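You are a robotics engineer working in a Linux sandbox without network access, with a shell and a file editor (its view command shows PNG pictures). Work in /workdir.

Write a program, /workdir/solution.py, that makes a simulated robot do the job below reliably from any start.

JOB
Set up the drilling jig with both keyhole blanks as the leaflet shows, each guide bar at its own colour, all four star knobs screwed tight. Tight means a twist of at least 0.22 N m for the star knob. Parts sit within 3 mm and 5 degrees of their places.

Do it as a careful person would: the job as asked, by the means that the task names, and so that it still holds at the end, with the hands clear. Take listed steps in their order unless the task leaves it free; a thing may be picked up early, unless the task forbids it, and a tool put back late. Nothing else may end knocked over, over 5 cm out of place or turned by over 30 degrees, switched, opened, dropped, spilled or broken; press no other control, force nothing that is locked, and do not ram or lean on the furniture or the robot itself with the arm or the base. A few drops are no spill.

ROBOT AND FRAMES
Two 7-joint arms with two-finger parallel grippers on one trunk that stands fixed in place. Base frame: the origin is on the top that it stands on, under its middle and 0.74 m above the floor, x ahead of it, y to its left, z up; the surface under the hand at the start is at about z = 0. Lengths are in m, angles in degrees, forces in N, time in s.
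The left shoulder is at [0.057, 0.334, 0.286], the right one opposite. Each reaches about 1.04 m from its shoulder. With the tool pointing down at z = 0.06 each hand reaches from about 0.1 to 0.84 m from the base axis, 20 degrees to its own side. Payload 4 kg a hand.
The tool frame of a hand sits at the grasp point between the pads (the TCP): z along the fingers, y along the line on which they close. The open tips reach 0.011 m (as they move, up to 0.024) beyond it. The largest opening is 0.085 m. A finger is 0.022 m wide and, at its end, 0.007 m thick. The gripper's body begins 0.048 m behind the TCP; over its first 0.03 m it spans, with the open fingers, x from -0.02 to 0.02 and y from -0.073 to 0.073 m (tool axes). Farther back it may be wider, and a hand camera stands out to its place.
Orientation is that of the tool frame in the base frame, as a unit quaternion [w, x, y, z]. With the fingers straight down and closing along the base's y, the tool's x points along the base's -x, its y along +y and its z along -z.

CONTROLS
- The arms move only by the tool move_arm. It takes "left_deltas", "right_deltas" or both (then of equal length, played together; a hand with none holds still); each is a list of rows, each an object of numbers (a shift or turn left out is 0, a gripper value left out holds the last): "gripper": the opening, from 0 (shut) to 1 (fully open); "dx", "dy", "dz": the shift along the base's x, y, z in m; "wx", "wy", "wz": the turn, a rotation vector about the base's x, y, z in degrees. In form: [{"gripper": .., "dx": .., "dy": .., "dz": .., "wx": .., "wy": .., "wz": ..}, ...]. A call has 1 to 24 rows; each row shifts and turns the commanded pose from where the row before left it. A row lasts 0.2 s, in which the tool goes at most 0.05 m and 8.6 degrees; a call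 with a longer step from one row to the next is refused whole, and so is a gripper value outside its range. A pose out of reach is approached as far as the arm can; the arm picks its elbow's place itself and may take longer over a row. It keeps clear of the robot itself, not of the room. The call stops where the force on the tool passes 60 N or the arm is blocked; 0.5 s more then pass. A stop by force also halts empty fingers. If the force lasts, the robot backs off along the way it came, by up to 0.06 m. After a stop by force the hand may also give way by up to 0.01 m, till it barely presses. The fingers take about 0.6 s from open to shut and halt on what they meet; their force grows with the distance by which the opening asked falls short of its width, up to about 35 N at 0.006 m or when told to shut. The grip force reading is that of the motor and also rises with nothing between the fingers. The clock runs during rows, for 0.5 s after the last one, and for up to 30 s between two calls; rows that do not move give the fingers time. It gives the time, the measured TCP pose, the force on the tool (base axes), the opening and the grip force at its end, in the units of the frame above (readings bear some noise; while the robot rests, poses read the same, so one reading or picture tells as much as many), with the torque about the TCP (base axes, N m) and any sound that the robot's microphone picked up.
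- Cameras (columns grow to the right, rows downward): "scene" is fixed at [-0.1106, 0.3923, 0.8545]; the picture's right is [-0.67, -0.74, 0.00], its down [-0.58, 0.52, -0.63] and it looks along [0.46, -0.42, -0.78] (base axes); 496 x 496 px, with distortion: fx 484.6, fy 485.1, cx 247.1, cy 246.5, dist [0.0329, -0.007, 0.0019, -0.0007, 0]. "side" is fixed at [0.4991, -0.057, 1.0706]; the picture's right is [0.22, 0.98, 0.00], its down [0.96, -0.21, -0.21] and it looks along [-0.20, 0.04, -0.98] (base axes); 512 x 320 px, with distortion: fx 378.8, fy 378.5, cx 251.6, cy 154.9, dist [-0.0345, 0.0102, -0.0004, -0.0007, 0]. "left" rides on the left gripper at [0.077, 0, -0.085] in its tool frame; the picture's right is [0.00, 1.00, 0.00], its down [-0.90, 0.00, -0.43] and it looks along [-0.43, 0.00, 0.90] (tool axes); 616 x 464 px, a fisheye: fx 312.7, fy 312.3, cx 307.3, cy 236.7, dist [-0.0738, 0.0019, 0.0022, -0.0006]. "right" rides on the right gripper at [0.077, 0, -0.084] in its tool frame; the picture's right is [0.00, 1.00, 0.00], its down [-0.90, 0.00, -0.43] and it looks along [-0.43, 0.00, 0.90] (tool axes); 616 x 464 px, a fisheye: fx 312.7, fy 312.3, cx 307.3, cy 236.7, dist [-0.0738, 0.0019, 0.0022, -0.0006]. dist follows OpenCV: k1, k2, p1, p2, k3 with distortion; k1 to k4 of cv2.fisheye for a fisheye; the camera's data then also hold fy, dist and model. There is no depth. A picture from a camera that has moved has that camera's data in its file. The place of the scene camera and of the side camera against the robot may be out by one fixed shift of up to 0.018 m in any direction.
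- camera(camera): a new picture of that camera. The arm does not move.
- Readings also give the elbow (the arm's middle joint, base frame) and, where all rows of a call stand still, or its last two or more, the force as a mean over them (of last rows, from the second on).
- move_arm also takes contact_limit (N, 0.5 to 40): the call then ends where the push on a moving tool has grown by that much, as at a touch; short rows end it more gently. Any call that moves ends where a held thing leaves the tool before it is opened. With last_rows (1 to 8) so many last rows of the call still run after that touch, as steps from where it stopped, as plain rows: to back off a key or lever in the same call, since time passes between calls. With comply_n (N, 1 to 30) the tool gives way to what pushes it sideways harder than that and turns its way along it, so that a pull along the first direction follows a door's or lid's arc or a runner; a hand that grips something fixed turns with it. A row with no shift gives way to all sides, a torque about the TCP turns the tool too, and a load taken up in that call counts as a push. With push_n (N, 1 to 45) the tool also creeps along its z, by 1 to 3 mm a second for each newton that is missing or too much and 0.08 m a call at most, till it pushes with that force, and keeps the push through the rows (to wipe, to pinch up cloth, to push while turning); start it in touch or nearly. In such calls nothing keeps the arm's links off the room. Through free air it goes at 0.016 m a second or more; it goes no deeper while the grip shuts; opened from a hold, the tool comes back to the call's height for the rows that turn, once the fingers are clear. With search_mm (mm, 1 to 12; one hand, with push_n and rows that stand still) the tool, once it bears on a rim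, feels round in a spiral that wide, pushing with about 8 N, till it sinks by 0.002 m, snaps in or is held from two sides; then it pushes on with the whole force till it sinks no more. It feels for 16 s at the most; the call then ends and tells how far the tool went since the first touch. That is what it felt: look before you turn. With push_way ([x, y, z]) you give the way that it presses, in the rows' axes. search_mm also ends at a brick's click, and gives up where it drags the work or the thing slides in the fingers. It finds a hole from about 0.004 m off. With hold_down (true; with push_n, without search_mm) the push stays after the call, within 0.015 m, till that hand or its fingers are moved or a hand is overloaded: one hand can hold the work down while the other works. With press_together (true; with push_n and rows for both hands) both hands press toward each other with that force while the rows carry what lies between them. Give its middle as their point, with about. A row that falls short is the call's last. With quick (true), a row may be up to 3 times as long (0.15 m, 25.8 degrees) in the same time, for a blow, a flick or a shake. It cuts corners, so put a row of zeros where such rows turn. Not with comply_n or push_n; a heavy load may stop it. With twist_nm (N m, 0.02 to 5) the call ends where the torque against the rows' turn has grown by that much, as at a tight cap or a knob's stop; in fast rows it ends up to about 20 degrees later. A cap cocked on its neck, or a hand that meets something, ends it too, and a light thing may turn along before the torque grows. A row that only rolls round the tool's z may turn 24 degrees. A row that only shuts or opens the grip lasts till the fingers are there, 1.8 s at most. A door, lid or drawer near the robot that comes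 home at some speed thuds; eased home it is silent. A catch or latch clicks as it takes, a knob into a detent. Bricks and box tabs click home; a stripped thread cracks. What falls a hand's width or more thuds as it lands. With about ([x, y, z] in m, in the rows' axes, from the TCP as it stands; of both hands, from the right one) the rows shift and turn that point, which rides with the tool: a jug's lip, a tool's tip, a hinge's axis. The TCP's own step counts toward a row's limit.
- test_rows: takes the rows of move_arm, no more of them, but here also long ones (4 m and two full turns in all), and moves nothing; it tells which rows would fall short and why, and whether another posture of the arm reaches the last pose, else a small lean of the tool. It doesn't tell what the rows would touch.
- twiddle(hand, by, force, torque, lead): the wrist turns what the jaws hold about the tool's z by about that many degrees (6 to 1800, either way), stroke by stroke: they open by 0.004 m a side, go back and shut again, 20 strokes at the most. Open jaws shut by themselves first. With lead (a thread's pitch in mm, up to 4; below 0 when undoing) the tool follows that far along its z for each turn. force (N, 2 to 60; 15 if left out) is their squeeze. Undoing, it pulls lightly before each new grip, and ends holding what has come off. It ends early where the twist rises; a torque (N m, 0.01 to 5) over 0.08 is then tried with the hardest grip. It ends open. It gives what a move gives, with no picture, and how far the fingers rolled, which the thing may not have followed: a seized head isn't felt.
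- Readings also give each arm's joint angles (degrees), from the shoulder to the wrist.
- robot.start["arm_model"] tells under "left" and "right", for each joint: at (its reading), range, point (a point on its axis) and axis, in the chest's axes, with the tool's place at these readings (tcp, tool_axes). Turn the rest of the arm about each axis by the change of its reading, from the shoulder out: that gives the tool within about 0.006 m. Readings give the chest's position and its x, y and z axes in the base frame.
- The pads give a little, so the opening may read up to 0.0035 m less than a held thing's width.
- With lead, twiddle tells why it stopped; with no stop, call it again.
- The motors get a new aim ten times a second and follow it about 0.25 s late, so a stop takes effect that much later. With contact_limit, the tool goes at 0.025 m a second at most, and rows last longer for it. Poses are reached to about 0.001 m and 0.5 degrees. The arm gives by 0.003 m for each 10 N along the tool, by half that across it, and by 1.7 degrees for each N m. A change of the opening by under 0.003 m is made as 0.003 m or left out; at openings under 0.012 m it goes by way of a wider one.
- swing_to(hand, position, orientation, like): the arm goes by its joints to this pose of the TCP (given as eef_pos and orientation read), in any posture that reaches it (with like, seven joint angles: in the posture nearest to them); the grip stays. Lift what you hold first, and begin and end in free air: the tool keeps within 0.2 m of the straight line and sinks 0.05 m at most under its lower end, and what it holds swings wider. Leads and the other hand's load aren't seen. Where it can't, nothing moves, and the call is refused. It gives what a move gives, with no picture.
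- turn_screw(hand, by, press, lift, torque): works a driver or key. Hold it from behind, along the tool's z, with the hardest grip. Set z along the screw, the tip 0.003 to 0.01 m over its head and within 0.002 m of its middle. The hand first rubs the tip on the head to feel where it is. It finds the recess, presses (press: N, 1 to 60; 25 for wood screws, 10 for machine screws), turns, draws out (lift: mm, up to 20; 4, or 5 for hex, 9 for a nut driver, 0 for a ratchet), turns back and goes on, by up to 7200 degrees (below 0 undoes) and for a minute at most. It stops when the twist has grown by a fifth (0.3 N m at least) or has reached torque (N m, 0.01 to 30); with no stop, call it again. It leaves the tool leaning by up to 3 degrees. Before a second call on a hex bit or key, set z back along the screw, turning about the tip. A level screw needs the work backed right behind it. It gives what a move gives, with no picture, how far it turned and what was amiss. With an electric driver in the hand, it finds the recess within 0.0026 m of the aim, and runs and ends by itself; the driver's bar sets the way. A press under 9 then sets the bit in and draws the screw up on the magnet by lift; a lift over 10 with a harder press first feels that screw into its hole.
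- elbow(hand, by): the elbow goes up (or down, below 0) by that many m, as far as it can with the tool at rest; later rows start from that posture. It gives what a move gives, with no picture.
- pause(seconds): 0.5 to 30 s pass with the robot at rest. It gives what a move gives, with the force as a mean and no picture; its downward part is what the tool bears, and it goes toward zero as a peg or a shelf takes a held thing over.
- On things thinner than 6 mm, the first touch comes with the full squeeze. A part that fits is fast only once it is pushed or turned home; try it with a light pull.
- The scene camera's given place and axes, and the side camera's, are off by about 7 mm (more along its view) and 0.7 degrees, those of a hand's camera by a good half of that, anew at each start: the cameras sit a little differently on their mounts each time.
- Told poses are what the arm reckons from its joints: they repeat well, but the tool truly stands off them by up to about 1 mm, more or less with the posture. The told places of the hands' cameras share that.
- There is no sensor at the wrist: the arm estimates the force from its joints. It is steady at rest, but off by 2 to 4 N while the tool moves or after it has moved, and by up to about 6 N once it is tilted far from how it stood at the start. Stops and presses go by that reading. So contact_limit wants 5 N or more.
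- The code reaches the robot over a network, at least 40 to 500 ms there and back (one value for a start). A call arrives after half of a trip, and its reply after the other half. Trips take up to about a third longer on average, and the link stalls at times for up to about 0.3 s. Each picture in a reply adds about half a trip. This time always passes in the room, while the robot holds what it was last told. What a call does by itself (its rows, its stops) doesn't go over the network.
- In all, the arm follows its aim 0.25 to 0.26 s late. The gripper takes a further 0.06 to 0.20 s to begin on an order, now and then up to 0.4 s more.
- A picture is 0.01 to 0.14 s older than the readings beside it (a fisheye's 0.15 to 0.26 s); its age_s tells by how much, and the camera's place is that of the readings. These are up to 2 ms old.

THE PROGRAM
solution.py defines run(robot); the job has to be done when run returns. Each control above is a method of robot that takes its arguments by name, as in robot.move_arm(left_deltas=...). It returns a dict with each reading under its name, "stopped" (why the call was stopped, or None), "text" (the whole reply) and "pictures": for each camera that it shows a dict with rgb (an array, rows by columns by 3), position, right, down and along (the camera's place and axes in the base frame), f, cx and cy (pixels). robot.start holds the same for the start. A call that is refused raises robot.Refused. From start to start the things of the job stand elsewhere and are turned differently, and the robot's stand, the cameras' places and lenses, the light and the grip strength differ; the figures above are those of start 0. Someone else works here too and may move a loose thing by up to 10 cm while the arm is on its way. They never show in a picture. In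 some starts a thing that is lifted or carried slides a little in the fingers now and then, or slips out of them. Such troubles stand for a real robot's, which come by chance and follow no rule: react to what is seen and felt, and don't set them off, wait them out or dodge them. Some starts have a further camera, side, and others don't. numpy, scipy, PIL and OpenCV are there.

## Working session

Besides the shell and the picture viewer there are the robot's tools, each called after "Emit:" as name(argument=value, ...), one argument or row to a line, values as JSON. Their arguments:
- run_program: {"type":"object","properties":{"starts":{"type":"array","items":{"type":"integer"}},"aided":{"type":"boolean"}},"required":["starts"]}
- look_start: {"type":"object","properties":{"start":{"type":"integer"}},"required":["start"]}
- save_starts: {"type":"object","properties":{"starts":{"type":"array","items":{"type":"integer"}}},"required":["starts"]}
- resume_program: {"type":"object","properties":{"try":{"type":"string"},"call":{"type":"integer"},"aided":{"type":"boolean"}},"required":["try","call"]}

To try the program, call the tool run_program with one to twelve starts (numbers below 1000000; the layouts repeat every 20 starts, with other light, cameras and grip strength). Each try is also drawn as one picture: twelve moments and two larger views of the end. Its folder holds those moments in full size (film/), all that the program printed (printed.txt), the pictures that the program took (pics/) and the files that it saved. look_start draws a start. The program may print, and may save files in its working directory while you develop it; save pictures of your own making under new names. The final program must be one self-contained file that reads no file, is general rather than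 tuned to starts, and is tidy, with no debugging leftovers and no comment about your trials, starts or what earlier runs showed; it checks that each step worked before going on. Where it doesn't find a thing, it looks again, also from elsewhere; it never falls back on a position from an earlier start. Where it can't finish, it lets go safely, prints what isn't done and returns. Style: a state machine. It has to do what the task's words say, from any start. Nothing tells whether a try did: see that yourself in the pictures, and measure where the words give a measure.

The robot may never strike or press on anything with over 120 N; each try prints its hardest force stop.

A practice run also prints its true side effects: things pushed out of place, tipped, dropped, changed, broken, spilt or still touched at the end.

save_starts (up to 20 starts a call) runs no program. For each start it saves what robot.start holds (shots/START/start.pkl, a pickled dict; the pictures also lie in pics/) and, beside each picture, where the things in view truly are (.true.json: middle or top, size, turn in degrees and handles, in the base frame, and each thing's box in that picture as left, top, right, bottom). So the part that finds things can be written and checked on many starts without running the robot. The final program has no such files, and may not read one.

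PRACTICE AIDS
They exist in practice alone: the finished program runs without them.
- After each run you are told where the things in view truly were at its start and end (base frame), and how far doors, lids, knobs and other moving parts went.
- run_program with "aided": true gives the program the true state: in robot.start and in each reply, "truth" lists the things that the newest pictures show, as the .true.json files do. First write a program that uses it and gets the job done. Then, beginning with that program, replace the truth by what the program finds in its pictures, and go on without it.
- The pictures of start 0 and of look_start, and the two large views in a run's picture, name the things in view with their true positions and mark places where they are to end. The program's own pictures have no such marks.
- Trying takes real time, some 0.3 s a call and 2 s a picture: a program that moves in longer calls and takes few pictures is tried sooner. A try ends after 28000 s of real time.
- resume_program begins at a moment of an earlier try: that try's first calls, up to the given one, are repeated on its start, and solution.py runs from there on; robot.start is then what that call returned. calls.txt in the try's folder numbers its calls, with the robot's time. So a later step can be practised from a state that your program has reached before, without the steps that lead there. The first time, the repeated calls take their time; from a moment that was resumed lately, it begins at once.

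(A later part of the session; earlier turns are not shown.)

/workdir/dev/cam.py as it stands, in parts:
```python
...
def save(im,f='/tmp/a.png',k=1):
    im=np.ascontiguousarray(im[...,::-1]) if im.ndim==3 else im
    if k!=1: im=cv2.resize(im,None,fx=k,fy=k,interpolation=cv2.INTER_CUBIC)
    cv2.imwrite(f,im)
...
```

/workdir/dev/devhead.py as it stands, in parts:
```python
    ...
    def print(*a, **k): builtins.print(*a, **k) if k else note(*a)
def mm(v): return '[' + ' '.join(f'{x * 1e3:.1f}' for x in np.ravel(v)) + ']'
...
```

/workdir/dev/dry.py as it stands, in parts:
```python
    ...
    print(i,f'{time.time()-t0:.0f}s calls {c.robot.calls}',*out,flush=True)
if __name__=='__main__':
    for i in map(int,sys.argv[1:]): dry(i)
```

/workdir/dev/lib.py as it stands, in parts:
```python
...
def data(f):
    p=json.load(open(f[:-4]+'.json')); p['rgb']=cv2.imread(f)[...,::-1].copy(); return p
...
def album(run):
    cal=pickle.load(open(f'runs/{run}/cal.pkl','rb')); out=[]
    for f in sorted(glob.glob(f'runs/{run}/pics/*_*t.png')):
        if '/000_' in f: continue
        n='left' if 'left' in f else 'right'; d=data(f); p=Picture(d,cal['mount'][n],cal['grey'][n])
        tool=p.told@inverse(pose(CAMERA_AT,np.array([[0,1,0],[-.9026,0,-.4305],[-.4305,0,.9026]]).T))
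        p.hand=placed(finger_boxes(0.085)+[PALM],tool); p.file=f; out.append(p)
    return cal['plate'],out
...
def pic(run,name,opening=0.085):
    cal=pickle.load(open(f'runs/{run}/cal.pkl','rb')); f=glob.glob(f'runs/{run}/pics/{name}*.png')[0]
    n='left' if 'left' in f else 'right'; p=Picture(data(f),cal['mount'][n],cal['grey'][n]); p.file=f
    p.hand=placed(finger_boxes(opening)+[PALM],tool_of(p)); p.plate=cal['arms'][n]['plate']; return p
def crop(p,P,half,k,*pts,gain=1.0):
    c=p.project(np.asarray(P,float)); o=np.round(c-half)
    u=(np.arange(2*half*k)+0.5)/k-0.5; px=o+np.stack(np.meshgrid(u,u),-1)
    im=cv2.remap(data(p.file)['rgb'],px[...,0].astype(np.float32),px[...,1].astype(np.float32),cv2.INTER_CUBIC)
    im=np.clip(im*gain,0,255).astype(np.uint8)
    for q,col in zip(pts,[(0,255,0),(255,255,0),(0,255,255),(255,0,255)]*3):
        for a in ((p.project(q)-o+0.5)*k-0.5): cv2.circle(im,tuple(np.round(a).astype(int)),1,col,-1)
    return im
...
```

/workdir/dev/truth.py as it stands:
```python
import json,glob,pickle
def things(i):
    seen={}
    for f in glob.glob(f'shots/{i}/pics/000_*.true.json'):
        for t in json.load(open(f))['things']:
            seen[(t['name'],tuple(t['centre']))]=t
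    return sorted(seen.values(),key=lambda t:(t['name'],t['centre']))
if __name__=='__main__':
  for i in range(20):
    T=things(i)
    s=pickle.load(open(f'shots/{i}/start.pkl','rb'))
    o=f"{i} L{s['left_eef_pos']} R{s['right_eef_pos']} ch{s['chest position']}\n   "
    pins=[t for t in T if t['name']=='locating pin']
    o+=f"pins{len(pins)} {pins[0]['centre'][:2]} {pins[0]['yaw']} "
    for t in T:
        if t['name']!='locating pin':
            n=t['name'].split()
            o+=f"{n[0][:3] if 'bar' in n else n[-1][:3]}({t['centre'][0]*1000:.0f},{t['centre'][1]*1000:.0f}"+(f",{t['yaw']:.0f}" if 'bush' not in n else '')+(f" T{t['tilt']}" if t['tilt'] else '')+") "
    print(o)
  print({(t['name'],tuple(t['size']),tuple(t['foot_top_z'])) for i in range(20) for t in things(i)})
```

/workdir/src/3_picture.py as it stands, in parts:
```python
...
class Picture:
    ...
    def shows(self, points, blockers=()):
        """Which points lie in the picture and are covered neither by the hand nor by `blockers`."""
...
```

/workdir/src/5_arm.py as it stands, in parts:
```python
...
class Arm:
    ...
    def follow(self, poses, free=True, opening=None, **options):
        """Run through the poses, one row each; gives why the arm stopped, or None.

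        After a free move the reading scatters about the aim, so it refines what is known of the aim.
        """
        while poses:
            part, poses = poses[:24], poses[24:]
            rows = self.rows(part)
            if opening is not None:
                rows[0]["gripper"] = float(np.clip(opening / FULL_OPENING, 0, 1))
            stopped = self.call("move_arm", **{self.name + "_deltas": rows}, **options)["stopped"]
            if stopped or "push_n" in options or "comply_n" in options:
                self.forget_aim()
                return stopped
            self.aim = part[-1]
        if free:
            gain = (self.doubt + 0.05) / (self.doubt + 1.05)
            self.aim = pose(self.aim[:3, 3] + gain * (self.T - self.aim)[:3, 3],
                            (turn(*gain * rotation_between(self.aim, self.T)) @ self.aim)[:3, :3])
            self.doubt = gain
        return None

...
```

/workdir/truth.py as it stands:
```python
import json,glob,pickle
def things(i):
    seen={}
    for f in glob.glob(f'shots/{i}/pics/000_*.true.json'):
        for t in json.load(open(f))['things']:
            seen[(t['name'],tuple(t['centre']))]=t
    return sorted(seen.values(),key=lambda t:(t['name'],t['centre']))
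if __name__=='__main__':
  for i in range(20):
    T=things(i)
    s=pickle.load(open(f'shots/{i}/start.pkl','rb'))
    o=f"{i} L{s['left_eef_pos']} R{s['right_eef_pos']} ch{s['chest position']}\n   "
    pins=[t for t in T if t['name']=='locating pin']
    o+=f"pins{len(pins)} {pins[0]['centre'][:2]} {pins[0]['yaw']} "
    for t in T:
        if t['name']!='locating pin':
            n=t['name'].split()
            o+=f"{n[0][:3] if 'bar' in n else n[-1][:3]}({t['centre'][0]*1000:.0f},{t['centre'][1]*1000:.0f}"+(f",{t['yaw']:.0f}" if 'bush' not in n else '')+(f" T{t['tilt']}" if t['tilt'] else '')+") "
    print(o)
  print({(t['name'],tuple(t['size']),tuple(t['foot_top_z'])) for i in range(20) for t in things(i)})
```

```bash
cd /workdir; cat > dev/nv <<'E'
#!/bin/bash
# nv RUN : only the unusual lines, by step
grep -vE "^   (pin block|plan|again|gripped|at seat|down|backing|keyhole|red g|blue g|drill|star|searched|check|felt|turned|pulled|twiddle|high|set down)" runs/$1/notes.txt | grep -v camera: | paste -sd'|' | sed 's/== /\n/g' | grep -E "\|.+\|" | cut -c1-${2:-700}
E
chmod +x dev/nv; for s in 20 21 22 23 24 25 26 27 28 29 30 31; do echo "#### $s"; dev/nv 019_start$s 520; done
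```

```text
#### 20
#### 21
17 star knob call 526|SCREW: the thread hasn't caught|   recover call 550 at [310.7 -42.1 105.1][0.1 -0.1 45.0] open 30.0|SEAT: the star knob doesn't go home|   recover call 558 at [311.5 -42.1 116.7][-0.5 -0.2 -165.5] open 0.0|the star knob has left the fingers|LINE_UP: the hand fell short|   recover call 588 at [310.4 -44.1 134.2][0.8 -0.2 -165.6] open 30.5|LINE_UP: the hand fell short|   recover call 614 at [310.9 -42.7 133.4][-0.3 0.2 -165.7] open 30.5|LINE_UP: the hand fell short|   recover call 616 at [311.2 
#### 22
9 keyhole blank call 305|CHECK: the keyhole blank isn't in its place|   recover call 341 at [351.1 133.4 141.1][-5.0 11.4 49.5] open 84.7|looking from elsewhere: no clear path|looking from elsewhere: the hand fell short|FIND: no keyhole blank is to be found|   recover call 499 at [301.1 -345.5 131.0][-8.6 9.9 80.9] open 84.7|Not done: keyhole blank, red guide bar, blue guide bar, drill bush, drill bush, drill bush, drill bush, star knob, star knob, star knob, star knob
#### 23
15 drill bush call 490|looking from elsewhere: swing_to was refused: it found no way there; nothing moved|looking from elsewhere: swing_to was refused: it found no way there; nothing moved|survey: no hand can look there|FIND: no drill bush is to be found|   recover call 683 at [379.2 -363.1 100.6][-10.8 8.3 107.4] open 85.0|Not done: drill bush, star knob, star knob, star knob, star knob
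#### 24
17 star knob call 524|SCREW: the thread hasn't caught|   recover call 548 at [311.0 -93.0 105.6][-0.2 -0.0 44.9] open 30.0|SEAT: the star knob doesn't go home|   recover call 556 at [311.7 -92.6 116.9][-0.2 -0.3 -165.2] open 0.0|the star knob has left the fingers|LINE_UP: the hand fell short|   recover call 584 at [312.6 -95.6 133.4][-0.2 0.5 -164.9] open 30.4|LINE_UP: the hand fell short|   recover call 608 at [312.3 -94.7 133.6][0.2 -0.2 -165.3] open 30.0|LINE_UP: the hand fell short|   recover call 610 at [312.2
#### 25
18 star knob call 550|SCREW: the thread hasn't caught|   recover call 580 at [267.0 172.1 105.5][0.0 -0.5 164.6] open 30.0|LINE_UP: stopped on the way: stopped in row 2 (right hand): the arm was blocked; the commanded pose is now the measured one|   recover call 582 at [267.0 172.5 106.2][0.0 1.5 164.4] open 30.3|LINE_UP: stopped on the way: stopped in row 3 (right hand): the arm was blocked; the commanded pose is now the measured one|   recover call 584 at [267.0 173.4 107.5][-1.0 5.7 164.8] open 30.3|SET_DOWN: st
#### 26
4 locating pin call 180|LINE_UP: stopped on the way: stopped in row 3 (right hand): the held thing left the tool; the commanded pose is now the measured one|   recover call 194 at [378.6 78.8 140.9][-0.0 -0.0 -134.2] open 0.0|the locating pin has left the fingers|PICK: the fingers didn't close on the locating pin|   recover call 212 at [379.3 79.1 57.4][-0.0 -0.0 -119.9] open 0.0|PICK: the fingers didn't close on the locating pin|   recover call 226 at [378.9 79.1 56.9][-0.1 0.1 -104.5] open 0.0|PICK: the fingers d
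#### 27
6 backing strip call 218|MAKE_ROOM: no hand can take the backing strip from where it is|   recover call 254 at [511.7 -261.4 280.8][11.1 8.6 -103.3] open 85.1|MAKE_ROOM: no hand can take the backing strip from where it is|   recover call 286 at [81.8 -483.8 281.2][18.2 1.7 -168.1] open 85.1|MAKE_ROOM: no hand can take the backing strip from where it is|   recover call 315 at [283.8 -44.1 281.6][2.5 11.8 -23.3] open 85.1|MAKE_ROOM: no hand can take the backing strip from where it is|   recover call 349 at [485.6 -53
14 drill bush call 637|MAKE_ROOM: no hand can take the drill bush from where it is|   recover call 664 at [74.2 -523.8 280.6][16.0 4.1 -151.4] open 85.1|MAKE_ROOM: no hand can take the drill bush from where it is|   recover call 685 at [146.9 -582.6 280.4][14.2 5.9 -134.9] open 85.1|MAKE_ROOM: no hand can take the drill bush from where it is|   recover call 708 at [530.5 -602.0 280.7][7.9 10.4 -75.1] open 85.1|MAKE_ROOM: no hand can take the drill bush from where it is|   recover call 731 at [80.6 -530.5 281.0][18.
#### 28
17 star knob call 576|PICK: the fingers didn't close on the star knob|   recover call 593 at [587.3 122.0 43.2][5.4 -8.9 62.2] open 0.0|
19 star knob call 662|SCREW: the thread hasn't caught|   recover call 717 at [265.6 308.0 104.9][0.9 -0.4 -179.9] open 30.0|LINE_UP: stopped on the way: stopped in row 2 (right hand): the arm was blocked; the commanded pose is now the measured one|   recover call 719 at [265.5 308.9 105.8][0.7 -4.1 -179.5] open 30.5|SET_DOWN: stopped on the way: stopped in row 3 (right hand): the arm was blocked; the commanded pose is now the measured one|   recover call 721 at [265.6 309.5 106.6][0.2 -7.7 -179.1] open 30.7|SET_DOW
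#### 29
#### 30
10 red guide bar call 328|PICK: stopped on the way: stopped in row 3 (left hand): the held thing left the tool; the commanded pose is now the measured one|   recover call 340 at [402.2 -208.1 73.8][0.3 0.1 99.2] open 0.0|the red guide bar has left the fingers|
16 star knob call 508|PICK: stopped on the way: stopped in row 3 (right hand): the held thing left the tool; the commanded pose is now the measured one|   recover call 521 at [466.0 -91.7 71.3][0.1 0.1 117.1] open 0.0|the star knob has left the fingers|SCREW: the thread hasn't caught|   recover call 550 at [361.1 172.0 105.6][-0.2 -0.3 164.9] open 30.4|LINE_UP: the hand fell short|   recover call 554 at [362.3 170.8 110.6][-0.8 0.2 -45.3] open 30.4|SET_DOWN: stopped on the way: stopped in row 3 (right hand): the ar
19 star knob call 698|PICK: the star knob isn't where it was|   recover call 754 at [300.7 393.3 81.2][-24.3 -29.1 -77.3] open 40.8|PICK: the star knob isn't where it was|   recover call 832 at [301.5 399.3 81.6][-25.2 -28.7 -79.7] open 40.8|PICK: the fingers didn't close on the star knob|   recover call 858 at [292.3 368.0 30.2][53.6 20.1 -130.0] open 37.6|Not done: star knob|parking elsewhere: stopped on the way: stopped (right hand): the held thing left the tool; the commanded pose is now the measured one
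#### 31
13 drill bush call 407|PICK: the drill bush isn't where it was|   recover call 423 at [168.2 -179.2 85.1][-0.0 0.2 -29.9] open 22.6|
16 star knob call 517|SCREW: the thread hasn't caught|   recover call 539 at [361.3 71.7 106.2][0.5 -0.5 150.3] open 30.0|LINE_UP: stopped on the way: stopped in row 1 (right hand): the held thing left the tool; the commanded pose is now the measured one|   recover call 543 at [361.2 71.4 143.5][0.4 0.2 -59.5] open 0.0|the star knob has left the fingers|LINE_UP: the hand fell short|   recover call 571 at [354.1 80.7 131.3][0.8 1.2 -59.1] open 30.0|PICK: the fingers didn't close on the star knob|   recover call 594 
```

```bash
cd /workdir && for s in 20 21 24 25 28 29 30 31; do echo "#### $s"; grep -E "^   (down|turned|pulled|twiddle|felt|searched)|==|SCREW" runs/019_start$s/notes.txt | sed -n '/== 16/,$p' | sed -E 's/ +/ /g; s/F \[[^]]*\]//; s/down \[[^]]*\]/down/; s/stopped.*torque asked for.*/TQ/; s/ star knob call//' | paste -sd' ' | sed 's/== /\n/g' | cut -c1-330; done; dev/lg 019_start21 540 552 260
```

```text
#### 20

16 484  down [0.2 -0.4 7.8]   turned [-0.2 -0.2 7.3] q7 -60  pulled [-0.2 -0.1 7.3] True  twiddle [0.1 -0.3 4.7] 840.0 None  twiddle [0.5 -0.5 2.4] 720.0 None  twiddle [-0.4 -0.2 1.6] 450.0 the twist at the wrist rose to the torque asked for  felt 1.1 True 
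17 514  down [0.4 -0.5 6.9]   turned [-0.8 0.4 6.6] q7 -41  pulled [-0.8 0.4 6.6] True  twiddle [0.1 0.3 4.2] 870.0 None  twiddle [0.4 -0.5 1.6] 720.0 None  twiddle [-0.4 0.1 0.8] 424.0 the twist at the wrist rose to the torque asked for  felt 0.9 True 
18 544  down [0.5 -0.4 7.4]   turned [0.2 -0.3 7.1] q7 -53  pulled [0.2 -0.3 7.1] True  twiddle [-0.1 -0.3 4.4] 840.0 None  twiddle [0.5 -0.4 2.1] 720.0 None  twiddle [0.2 -0.0 1.5] 450.0 the twist at the wrist rose to the torque asked for  felt 0.8 True 
19 575  down [0.2 0.5 9.5]   searched [0.9 1.0 0.3] [1.1 -0.7 6.4]   down [1.1 -0.7 6.4]   turned [0.3 -0.2 5.8] q7 -50  pulled [0.3 -0.3 5.8] True  twiddle [0.2 -0.2 3.2] 880.0 None  twiddle [0.2 -0.2 0.8] 720.0 None  twiddle [0.2 -0.5 -0.0] 414.0 the twist at the wrist rose to the torque asked for  felt 0.8 True
#### 21

16 495  down [0.8 0.8 7.3]   turned [0.6 0.6 6.7] q7 51  pulled [0.6 0.6 6.7] True  twiddle [0.4 0.8 3.7] 870.0 None  twiddle [0.6 1.5 1.2] 720.0 None  twiddle [0.7 1.3 0.3] 424.0 the twist at the wrist rose to the torque asked for  felt 0.5 True 
17 526  down [0.1 -0.6 9.9]   searched [0.4 0.0 0.4] [0.6 0.9 6.6]   down [0.6 0.9 6.6]   turned [-0.2 0.5 5.9] q7 51  pulled [-0.1 0.5 5.9] False SCREW: the thread hasn't caught  down [0.2 0.4 17.5] 
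#### 24

16 491  down [-0.1 -0.2 10.5]   searched [-0.4 0.2 0.2] [1.1 1.9 7.5]   down [1.1 1.9 7.5]   turned [-0.0 0.7 6.9] q7 44  pulled [-0.1 0.7 6.9] True  twiddle [-0.0 1.2 3.4] 870.0 None  twiddle [-0.1 1.6 2.0] 720.0 None  twiddle [0.1 1.3 0.2] 424.0 the twist at the wrist rose to the torque asked for  felt 1.1 True 
17 524  down [0.3 0.3 10.6]   searched [0.1 0.1 0.1] [0.7 1.6 7.1]   down [0.7 1.6 7.1]   turned [-1.0 0.8 6.9] q7 50  pulled [-1.0 0.9 7.0] False SCREW: the thread hasn't caught  down [-0.1 1.1 18.3] 
#### 25

16 485  down [-0.7 -0.1 8.0]   turned [-0.5 -0.0 7.5] q7 49  pulled [-0.5 -0.0 7.5] True  twiddle [-0.4 -0.2 5.1] 870.0 None  twiddle [0.3 -0.4 3.8] 720.0 None  twiddle [-0.5 -0.4 2.3] 423.0 the twist at the wrist rose to the torque asked for  felt 0.2 True 
17 515  down [-0.5 -0.3 7.2]   turned [0.1 -0.0 6.8] q7 44  pulled [0.0 -0.1 6.8] True  twiddle [-0.1 -0.3 4.3] 860.0 None  twiddle [-0.5 -0.0 2.2] 720.0 None  twiddle [-0.1 -0.2 0.2] 431.0 the twist at the wrist rose to the torque asked for  felt 0.2 True 
18 550  down [0.9 0.9 10.6]   searched [0.5 0.1 -0.0] [0.9 -1.6 7.2]   down [0.9 -1.6 7.2]   turned [-0.4 -0.4 6.8] q7 -63  pulled [-0.4 -0.4 6.8] False SCREW: the thread hasn't caught
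#### 28

16 546  down [-0.4 -0.1 7.6]   turned [0.9 -1.3 7.2] q7 44  pulled [0.9 -1.3 7.2] True  twiddle [0.0 -0.3 6.5] 880.0 None  twiddle [0.3 -0.5 5.5] 720.0 None  twiddle [0.3 -1.0 5.4] 430.0 the twist at the wrist rose to the torque asked for  felt 0.6 True 
17 576  down [-0.3 -0.5 7.8]   turned [0.0 -1.2 7.5] q7 44  pulled [0.0 -1.2 7.5] True  twiddle [0.0 -1.5 5.5] 890.0 None  twiddle [0.2 -0.2 4.8] 710.0 None  twiddle [0.1 -0.7 4.5] 424.0 the twist at the wrist rose to the torque asked for  felt 0.7 True 
18 631  down [-0.3 -0.5 7.8]   turned [0.0 -0.6 7.3] q7 59  pulled [0.0 -0.6 7.4] True  twiddle [-0.1 -0.1 5.2] 900.0 None  twiddle [0.2 0.0 3.6] 720.0 None  twiddle [0.2 -0.6 3.1] 378.0 None  twiddle [0.3 -1.1 3.2] 21.0 the twist at the wrist rose to the torque asked for  felt 1.2 True 
19 662  down [-0.4 0.3 10.0]   searched [0.2 -0.8 -0.0] [1.4 -1.1 6.5]   down [1.4 -1.1 6.5]   turned [-0.8 -0.2 6.1] q7 -63  pulled [-0.8 -0.2 6.1] False SCREW: the thread hasn't caught
#### 29

16 485  down [-0.0 0.2 7.5]   turned [-0.1 0.1 7.1] q7 -46  pulled [-0.1 0.1 7.1] True  twiddle [-0.4 -0.2 3.5] 850.0 None  twiddle [0.4 0.5 1.4] 720.0 None  twiddle [-0.2 0.2 0.1] 450.0 the twist at the wrist rose to the torque asked for  felt 0.8 True 
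17 515  down [0.1 -0.2 7.7]   turned [-0.3 -0.1 7.1] q7 -42  pulled [-0.4 -0.1 7.1] True  twiddle [-0.2 -0.2 4.9] 870.0 None  twiddle [0.3 -0.2 2.9] 720.0 None  twiddle [-0.1 0.5 1.4] 424.0 the twist at the wrist rose to the torque asked for  felt 0.6 True 
18 545  down [0.2 -0.4 8.1]   turned [0.2 -0.6 7.5] q7 -54  pulled [0.1 -0.5 7.5] True  twiddle [0.1 -0.3 5.0] 840.0 None  twiddle [0.7 -0.3 3.2] 720.0 None  twiddle [-0.2 -0.2 2.1] 450.0 the twist at the wrist rose to the torque asked for  felt 0.5 True 
19 575  down [0.4 -0.3 7.4]   turned [-0.7 0.7 7.0] q7 -53  pulled [-0.7 0.7 7.0] True  twiddle [-0.0 -0.2 4.5] 870.0 None  twiddle [-0.0 1.0 3.2] 720.0 None  twiddle [-0.2 0.8 2.4] 424.0 the twist at the wrist rose to the torque asked for  felt 0.6 True
#### 30

16 508  down [0.4 -0.6 7.4]   turned [0.9 -0.9 6.8] q7 -56  pulled [0.9 -0.9 6.9] False SCREW: the thread hasn't caught  down [-0.1 -1.0 12.4]   searched [0.5 -1.5 0.2] [4.7 1.7 2.0]   down [4.7 1.6 2.0]   turned [7.8 -2.9 1.6] q7 44  pulled [7.3 -1.3 8.1] False SCREW: the thread hasn't caught  down [0.7 -0.5 10.6]   searched [-
17 638  down [-0.1 1.2 7.6]   turned [0.1 1.1 7.2] q7 44  pulled [0.1 1.1 7.2] True  twiddle [-0.2 1.4 3.5] 860.0 None  twiddle [-0.3 1.3 0.2] 720.0 None  twiddle [0.0 1.1 -1.3] 424.0 the twist at the wrist rose to the torque asked for  felt 0.4 True 
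18 668  down [-0.7 0.1 7.4]   turned [0.1 1.2 6.5] q7 39  pulled [-0.0 1.1 6.5] True  twiddle [-0.0 1.5 3.0] 910.0 None  twiddle [-0.5 1.3 0.5] 710.0 None  twiddle [-0.0 1.0 -0.6] 408.0 the twist at the wrist rose to the torque asked for  felt 0.6 True 
19 698
#### 31

16 517  down [-0.6 0.4 8.5]   turned [-0.1 0.1 7.8] q7 -59  pulled [-0.1 0.2 7.8] False SCREW: the thread hasn't caught
540 t=1144.6 left: 4rows dz=77.1 -> [411.1 -154.3 148.9] F [-0.4 1.2 -0.9] open 0.03 
541 t=1149.7 swing_to hand: left position: [0.31 -0.043 0.149]  -> [310.7 -42.8 149.5] F [-0.3 0.8 0.0] open 0.03 
542 t=1150.5 left: 1rows dz=-24.3 -> [310.1 -42.4 125.4] F [0.3 2.0 0.3] open 0.03 
544 camera left
545 t=1152.5 left: 1rows dx=0.7 dz=-11.2 -> [310.5 -42.6 113.2] F [0.5 1.4 1.6] open 0.03 
546 t=1153.8 left: 5rows dz=-17.5 contact_limit: 8 -> [310.9 -43.2 109.1] F [0.1 1.6 2.6] open 0.03 
547 t=1164.8 left: 2rows push_n: 12 push_way: [0 0 -1] search_mm: 4 -> [311.4 -41.7 105.8] F [-0.6 0.8 2.3] open 0.03 
548 t=1165.9 left: 3rows dz=-9.6 contact_limit: 8 -> [311.4 -41.7 105.8] F [-0.4 1.0 2.3] open 0.03 
549 t=1170.6 left: 10rows wy=0.9 wz=-150.0 push_n: 6 -> [310.6 -42.1 105.1] F [-1.8 3.2 7.0] open 0.03 
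550 t=1173.0 left: 9rows dz=8.0 contact_limit: 12 -> [310.7 -42.1 105.1] F [-0.4 -1.3 -10.7] open 0.03 
551 t=1174.6 left: 6rows dz=50.0 contact_limit: 30 -> [312.0 -41.4 140.5] F [1.3 0.1 -1.4] open 0.0 
552 t=1175.4 left: 1rows dz=8.7 -> [312.1 -41.2 149.3] F [1.1 0.8 -2.3] open 0.0 
```

```bash
cd /workdir && sed -n '/== 8 /,/recover/p' runs/019_start22/notes.txt | cut -c1-200; for s in 20 21 23 24 25 27 28 29 30 31; do echo "## $s"; sed -n '/== 8 /,/== 10/p' runs/019_start$s/notes.txt | grep -E "at seat|down|searched|check" | sed -E 's/F \[[^]]*\]//; s/ open.*//; s/ +/ /g' | paste -sd' ' | sed 's/ at seat/\n at seat/2' | cut -c1-330; done; ls runs/019_start22/pics | sed -n 30,50p | paste -sd' '
```

```text
== 8 keyhole blank call 275
   keyhole blank [298.9 282.8 17.4][0.0 -0.0 0.0] 0.88 edge 0.99 167
   keyhole blank [299.0 406.7 17.8][0.0 -0.1 180.0] 0.69 edge 0.96 106
   plan right cost 1.5 grip [-4.2 -25.9 26.8][0.0 -0.0 175.0]
   again [1.4 -0.9 -0.0][-0.0 0.1 -0.5] 0.94 123
   gripped 36.0 off [0.6 0.0 0.6][-0.1 -0.2 -0.0]
   at seat [0.6 -0.3 -0.0] 0.99 190; held [1.0 -1.2 1.2][0.3 -0.6 0.6] 0.85 67 open 36.0 call 299
   down [0.2 0.1 -0.1] [-0.0 0.4 -1.0] F [-1.3 -1.5  6.6]
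   check [0.1 0.4 -0.6][-0.0 0.1 -0.2] 0.83 126
== 9 keyhole blank call 305
   keyhole blank [300.3 405.8 17.0][0.0 0.0 179.6] 0.87 edge 0.99 167
   plan left cost 4.0 grip [-5.8 -25.7 28.4][-0.4 -10.0 -5.0]
   again [1.0 -0.9 0.3][0.0 -0.1 0.4] 0.94 135
   gripped 36.4 off [0.2 -0.3 0.3][-0.1 -0.1 -0.1]
   at seat [-0.0 0.3 0.3] 0.98 175; held [0.3 0.1 -0.9][0.2 -0.9 0.5] 0.52 84 open 36.0 call 329
   down [0.6 -0.2 -0.1] [2.0 -0.4 6.6] F [-0.7 -1.   1.4]
   searched [-0.2 0.0 1.6] [3.1 -4.6 -0.0] F [-0.1  0.9  0.1]
   down [-0.2 0.0 1.6] [3.3 -4.8 -0.0] F [0.1 0.7 1.6]
   check [2.8 -2.5 -0.9][-0.0 -0.1 0.0] 0.87 135
   check [2.7 -2.3 -1.2][0.0 0.0 0.1] 0.95 167
CHECK: the keyhole blank isn't in its place
   recover call 341 at [351.1 133.4 141.1][-5.0 11.4 49.5] open 84.7
## 20
 at seat [0.1 0.2 -0.0] 0.99 174; held [-0.0 2.2 1.2][-0.3 -0.2 0.7] 0.85 82  down [0.2 -0.0 0.2] [0.3 -0.2 -0.9]   check [0.2 0.2 -0.6][-0.0 -0.1 0.1] 0.91 132 
 at seat [-0.1 0.4 0.2] 0.97 182; held [1.5 1.5 -0.3][-0.3 0.6 -0.0] 0.73 85  down [0.3 0.0 0.1] [0.2 -0.1 0.1]   check [1.0 0.5 -0.8][-0.0 -0.1 -0.6] 0.93 134
## 21
 at seat [-0.2 0.1 -0.2] 1.00 192; held [0.3 -1.5 0.7][0.3 -0.0 0.3] 0.88 67  down [0.2 -0.0 -0.2] [0.6 -0.2 -0.7]   check [0.6 -0.0 -0.6][-0.0 0.0 -0.4] 0.92 128 
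 at seat [-0.4 -0.0 0.0] 0.99 181; held [0.2 -1.5 -0.3][0.3 -0.2 -0.2] 0.88 68  down [-0.3 0.0 -0.1] [0.6 0.2 -1.4]   check [0.2 -0.3 -1.0][0.0 -0.0 0.1] 0.93 128
## 23
 at seat [-0.1 0.1 0.1] 0.99 188; held [0.7 -1.5 0.3][0.3 -0.4 0.6] 0.90 81  down [0.4 -0.1 -0.1] [-0.2 -0.3 -0.7]   check [-0.1 -0.4 -0.5][0.0 -0.0 -0.2] 0.90 125 
 at seat [-0.5 0.5 0.5] 0.99 181; held [0.2 1.2 0.1][-0.1 -0.5 0.3] 0.88 86  down [0.2 -0.1 0.3] [0.3 -0.2 -0.5]   check [0.6 0.5 -0.6][-0.0 -0.1 0.1] 0.94 134
## 24
 at seat [0.4 -0.4 0.2] 1.00 190; held [0.3 1.9 0.1][-0.4 -0.3 -0.3] 0.88 76  down [-0.2 0.1 0.1] [0.6 -0.3 -0.8]   check [1.2 -0.7 -0.5][0.0 0.0 0.3] 0.96 122 
 at seat [0.2 0.3 0.0] 0.99 180; held [0.1 -1.1 0.5][0.2 -0.3 -0.4] 0.86 74  down [0.0 0.1 -0.4] [0.7 0.3 -0.8]   check [0.7 0.1 -0.9][0.0 -0.0 -0.3] 0.89 129
## 25
 at seat [0.7 -0.4 0.1] 0.99 189; held [-0.0 -1.6 0.0][0.3 0.1 0.4] 0.93 80  down [0.1 -0.1 -0.0] [0.6 0.1 -0.5]   check [1.0 0.1 -0.3][0.0 0.0 -0.2] 0.89 123 
 at seat [-0.1 0.3 0.3] 0.96 159; held [-0.3 0.8 -0.5][-0.2 0.2 -0.1] 0.61 85  down [0.1 0.2 0.0] [0.2 -0.7 0.3]   check [0.9 0.5 -0.4][0.0 -0.0 -0.8] 0.91 132
## 27
 at seat [0.1 0.2 -0.3] 0.99 178; held [0.4 -2.2 1.0][0.5 -0.3 -0.2] 0.81 73  down [-0.3 -0.5 0.0] [-0.5 -1.0 -1.5]   check [-0.1 -0.7 -0.7][0.0 -0.0 0.0] 0.89 127 
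 at seat [0.2 0.1 -0.1] 0.99 192; held [0.1 2.0 0.2][-0.4 -0.2 -0.3] 0.86 71  down [-0.1 0.0 -0.1] [0.4 -1.3 -0.8]   check [0.6 -1.3 -0.6][0.0 0.1 0.1] 0.92 121
## 28
 at seat [0.3 -0.8 -0.0] 1.00 146; held [1.6 1.7 0.1][-0.3 -0.4 0.2] 0.85 82  down [-0.1 -0.1 -0.2] [0.7 0.0 -0.8]   check [0.3 -0.6 -0.5][0.0 0.1 0.2] 0.89 123 
 at seat [0.8 -0.5 0.1] 0.95 141; held [1.5 -1.8 -0.4][0.5 -0.6 0.8] 0.90 81  down [-0.0 0.2 0.5] [0.3 0.7 -1.0]   check [0.9 0.4 -0.8][-0.0 0.1 -0.5] 0.93 125
## 29
 at seat [0.1 0.2 0.4] 0.99 176; held [0.1 0.9 0.2][-0.2 -0.3 0.2] 0.86 85  down [0.2 -0.2 0.2] [0.3 -0.2 -0.8]   check [0.9 0.2 -0.5][-0.0 -0.0 0.2] 0.90 134 
 at seat [-0.7 0.0 -0.1] 0.99 177; held [0.2 -1.4 0.9][0.3 -0.2 0.1] 0.91 70  down [-0.3 0.0 0.1] [1.0 1.1 -1.3]   check [0.8 0.8 -1.0][0.0 -0.1 0.0] 0.91 126
## 30
 at seat [0.2 -0.3 0.3] 1.00 195; held [0.4 1.7 0.6][-0.4 -0.4 -0.1] 0.89 79  down [-0.0 -0.1 0.0] [0.3 0.2 -0.4]   check [0.4 0.2 -0.2][0.0 0.1 0.3] 0.92 124 
 at seat [0.4 0.1 -0.0] 0.97 180; held [-0.2 1.1 0.9][0.1 -0.7 0.8] 0.89 84  down [0.2 -0.2 0.1] [0.3 -0.3 -0.8]   check [0.6 0.1 -0.7][-0.0 -0.0 -0.1] 0.93 131
## 31
 at seat [-0.0 0.3 0.4] 0.98 182; held [0.3 1.4 0.4][-0.3 -0.3 0.6] 0.88 84  down [-0.0 -0.2 -0.2] [0.3 -0.3 -0.3]   check [0.9 0.2 -0.2][-0.0 -0.0 -0.3] 0.88 130 
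 at seat [-0.4 0.3 -0.1] 0.97 176; held [-0.0 -1.9 0.7][0.3 -0.5 -0.6] 0.91 78  down [-0.2 -0.2 -0.2] [1.5 0.1 -1.4]   check [1.2 -0.0 -0.8][0.0 -0.1 -0.2] 0.92 126
069_right.png 073_right.json 073_right.png 083_left.json 083_left.png 088_left.json 088_left.png 093_left.json 093_left.png 098_left.json 098_left.png 108_left.json 108_left.png 121_left.json 121_left.png 126_left.json 126_left.png 136_left.json 136_left.png 149_left.json 149_left.png
```

```bash
cd /workdir && sed -n '/== 15 /,$p' runs/019_start23/notes.txt | cut -c1-150 | head -40; sed -n '/== 19 /,$p' runs/019_start30/notes.txt | cut -c1-150 | head -30; ls runs/019_start26/pics | grep png | tail -22 | paste -sd' ';  grep camera runs/019_start26/log.txt | tail -22 | paste -sd' '
```

```text
== 15 drill bush call 490
   drill bush at [405.3 -421.1] 0.66 top 0.53 side 0.65
   drill bush at [405.3 -484.6] 0.65 top 0.54 side 0.65
   drill bush at [326.8 -126.9] 0.63 top 0.52 side 0.72
   drill bush at [405.2 -420.1] 0.66 top 0.55 side 0.66
looking from elsewhere: swing_to was refused: it found no way there; nothing moved
looking from elsewhere: swing_to was refused: it found no way there; nothing moved
survey: no hand can look there
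   drill bush at [326.0 -126.2] 0.62 top 0.54 side 0.70
   drill bush at [405.4 -420.7] 0.65 top 0.55 side 0.66
   drill bush at [405.4 -484.7] 0.66 top 0.55 side 0.68
   drill bush at [326.4 -126.1] 0.64 top 0.54 side 0.73
   drill bush at [405.0 -484.3] 0.65 top 0.55 side 0.65
   drill bush at [405.5 -419.8] 0.64 top 0.56 side 0.63
FIND: no drill bush is to be found
   recover call 683 at [379.2 -363.1 100.6][-10.8 8.3 107.4] open 85.0
Not done: drill bush, star knob, star knob, star knob, star knob
== 19 star knob call 698
   star knob at [302.2 378.7] 0.66 top 0.29 side 0.76
   star knob at [302.3 378.1] 0.66 top 0.29 side 0.76
   plan left cost 5.6 grip [-16.2 -0.0 32.4][-83.1 -0.0 159.7] relay to [317.2 -161.7 0.0][0.0 0.0 -30.0]
   again [-0.0 -1.0 -9.2][-5.2 0.0 0.0] 0.70 14525
PICK: the star knob isn't where it was
   recover call 754 at [300.7 393.3 81.2][-24.3 -29.1 -77.3] open 40.8
   star knob at [303.3 378.1] 0.65 top 0.30 side 0.73
   star knob at [397.2 185.7] 0.42 top 0.34 side 0.63
   star knob at [303.0 380.5] 0.66 top 0.29 side 0.76
   star knob at [302.9 379.7] 0.66 top 0.29 side 0.76
   plan left cost 9.0 grip [-16.2 -0.0 36.4][-83.1 -0.0 159.7] relay to [289.1 -126.7 0.0][0.0 0.0 180.0]
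   again [0.0 -2.4 -10.0][-8.0 0.0 0.0] 0.71 13682
PICK: the star knob isn't where it was
   recover call 832 at [301.5 399.3 81.6][-25.2 -28.7 -79.7] open 40.8
   star knob at [303.9 377.7] 0.66 top 0.31 side 0.75
   star knob at [303.7 377.8] 0.66 top 0.31 side 0.75
   plan right cost 4.8 grip [-15.1 0.0 30.3][0.0 -45.0 0.0] relay to [296.7 -135.5 0.0][0.0 0.0 -30.0]
   again [-0.0 0.0 1.5][1.6 -0.0 -0.0] 0.79 8735
   gripped 37.6 off [-0.5 -0.3 -0.6][-0.0 -0.2 0.0]
PICK: the fingers didn't close on the star knob
   recover call 858 at [292.3 368.0 30.2][53.6 20.1 -130.0] open 37.6
Not done: star knob
parking elsewhere: stopped on the way: stopped (right hand): the held thing left the tool; the commanded pose is now the measured one
229_right.png 234_right.png 237_right.png 242_right.png 252_right.png 257_right.png 267_right.png 272_right.png 282_right.png 287_right.png 297_right.png 302_right.png 312_right.png 316_right.png 327_right.png 331_right.png 342_right.png 346_right.png 357_right.png 361_right.png 371_right.png 376_right.png
197 camera right 202 camera right 205 camera right 209 camera right 219 camera right 223 camera right 233 camera right 237 camera right 247 camera right 251 camera right 261 camera right 265 camera right 275 camera right 279 camera right 289 camera right 293 camera right 303 camera right 307 camera right 317 camera right 321 camera right 331 camera right 335 camera right
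```

```bash
cd /workdir && cat > dev/t22.py <<'E'
import sys;sys.path.insert(0,'dev')
from lib import *
def near(run,P,first,n=4,half=45,k=3,dmax=0.3):
    out=[]
    for f in sorted(glob.glob(f'runs/{run}/pics/*_*t.png'))[first:]:
        nm=os.path.basename(f)[:-4]; p=pic(run,nm,0.04); P=np.asarray(P,float)
        if np.linalg.norm(p.eye-P)<dmax and p.shows(P[None])[0] and len(out)<n:
            im=crop(p,P,half,k,gain=1.3); cv2.putText(im,f'{nm} {mm(p.eye-P)}',(3,12),0,0.38,(0,255,0)); out.append(im)
    return out
if __name__=='__main__':
    ims=near('019_start26',(0.395,0.095,0.023),-25,5,55)+near('019_start23',(0.324,-0.125,0.008),-50,5,55,dmax=0.24)+near('019_start30',(0.303,0.378,0.012),-40,5,55,dmax=0.22)
    save(tile(ims,4)); print(len(ims))
E
python3 dev/t22.py
```

```text
15
```

View /tmp/a.png

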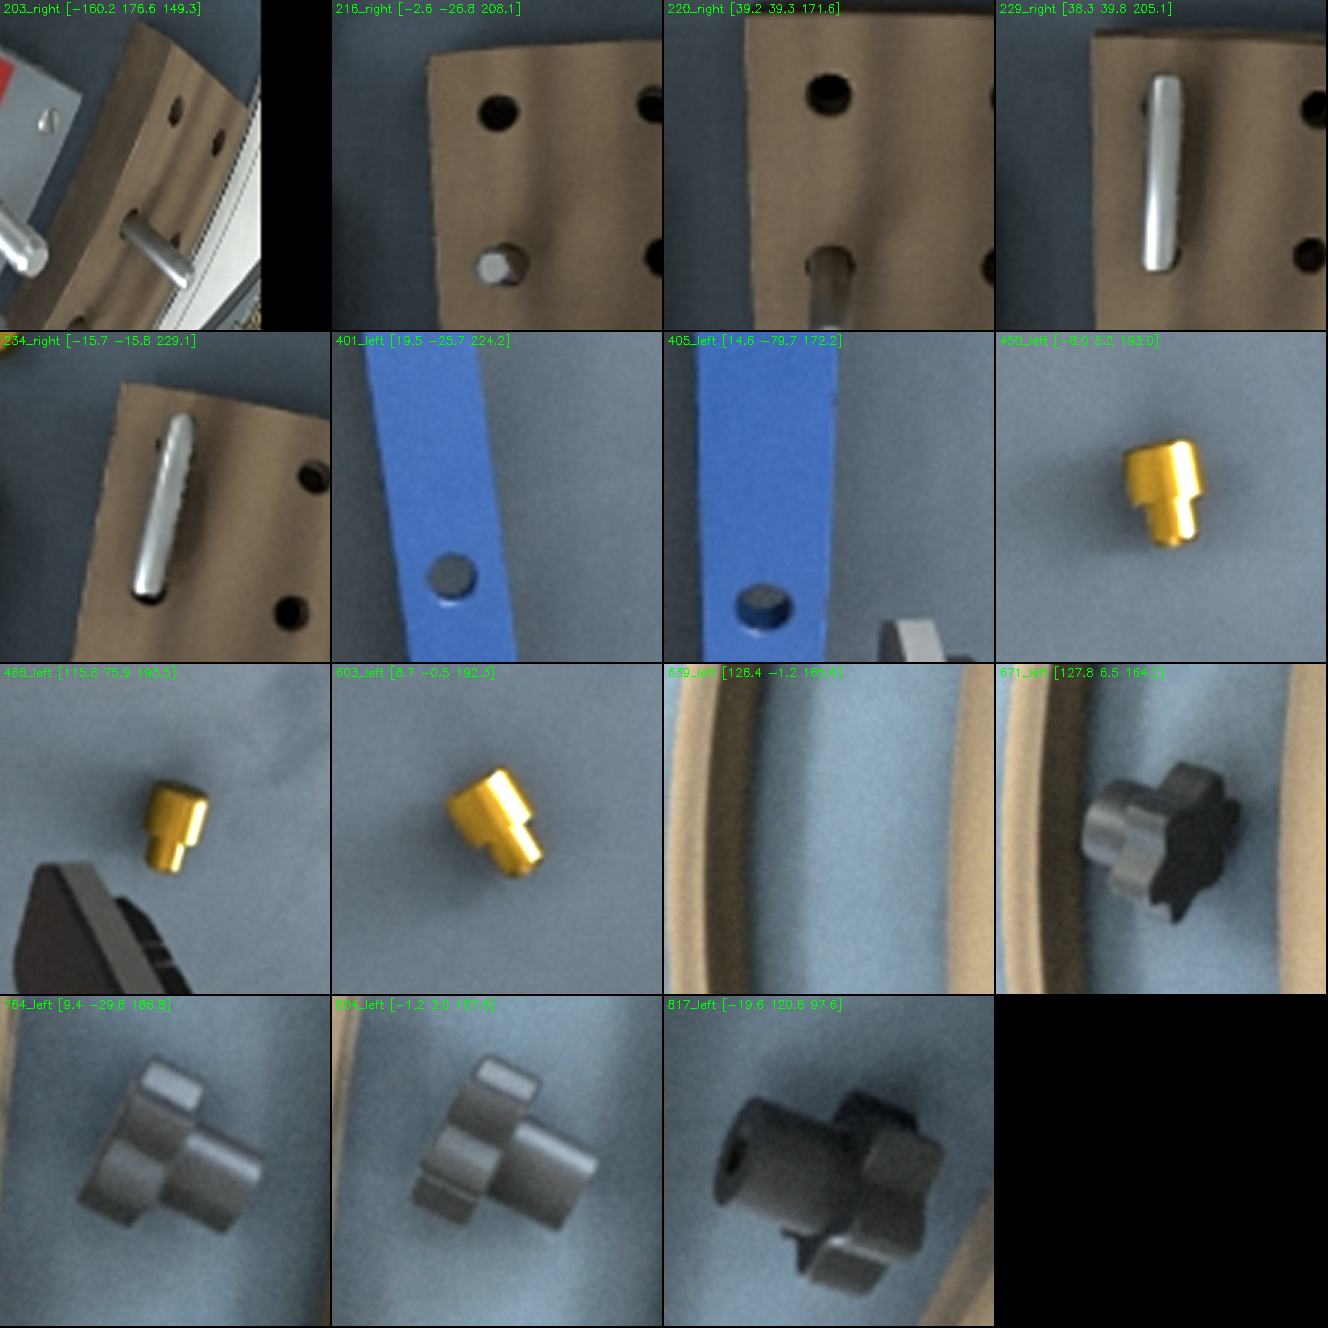

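```bash
cd /workdir && grep -h "left the tool" runs/01[3-9]*/log.txt -B3 | grep -vE "camera" | sed -E "s/ (d[xyz]|w[xyz])=-?0\.[0-4]//g; s/ q \[[^]]*\] ?/ /; s/ M \[[^]]*\]//; s/ F \[[^]]*\]//; s/move_arm //; s/_deltas//; s/'orientation'.*\}//; s/[{}',]//g; s/g=None//; s/; the commanded.*//" | cut -c1-190 | head -60; cat > dev/t23.py <<'E'
import sys;sys.path.insert(0,'dev')
from lib import *
run='019_start22'
cams=[int(l.split()[0]) for l in open(f'runs/{run}/log.txt') if ' camera ' in l]
fs=sorted(f for f in glob.glob(f'runs/{run}/pics/*_*t.png') if '/000_' not in f)
ims=[]
for n in (299,329):
    f=fs[cams.index(n)]; p=pic(run,os.path.basename(f)[:-4],0.036); print(f)
    ims.append(cv2.resize(data(f)['rgb'],None,fx=1.1,fy=1.1))
save(np.hstack(ims))
E
python3 dev/t23.py
```

```text
runs/019_start22/pics/340_right.png
runs/019_start22/pics/372_left.png
```

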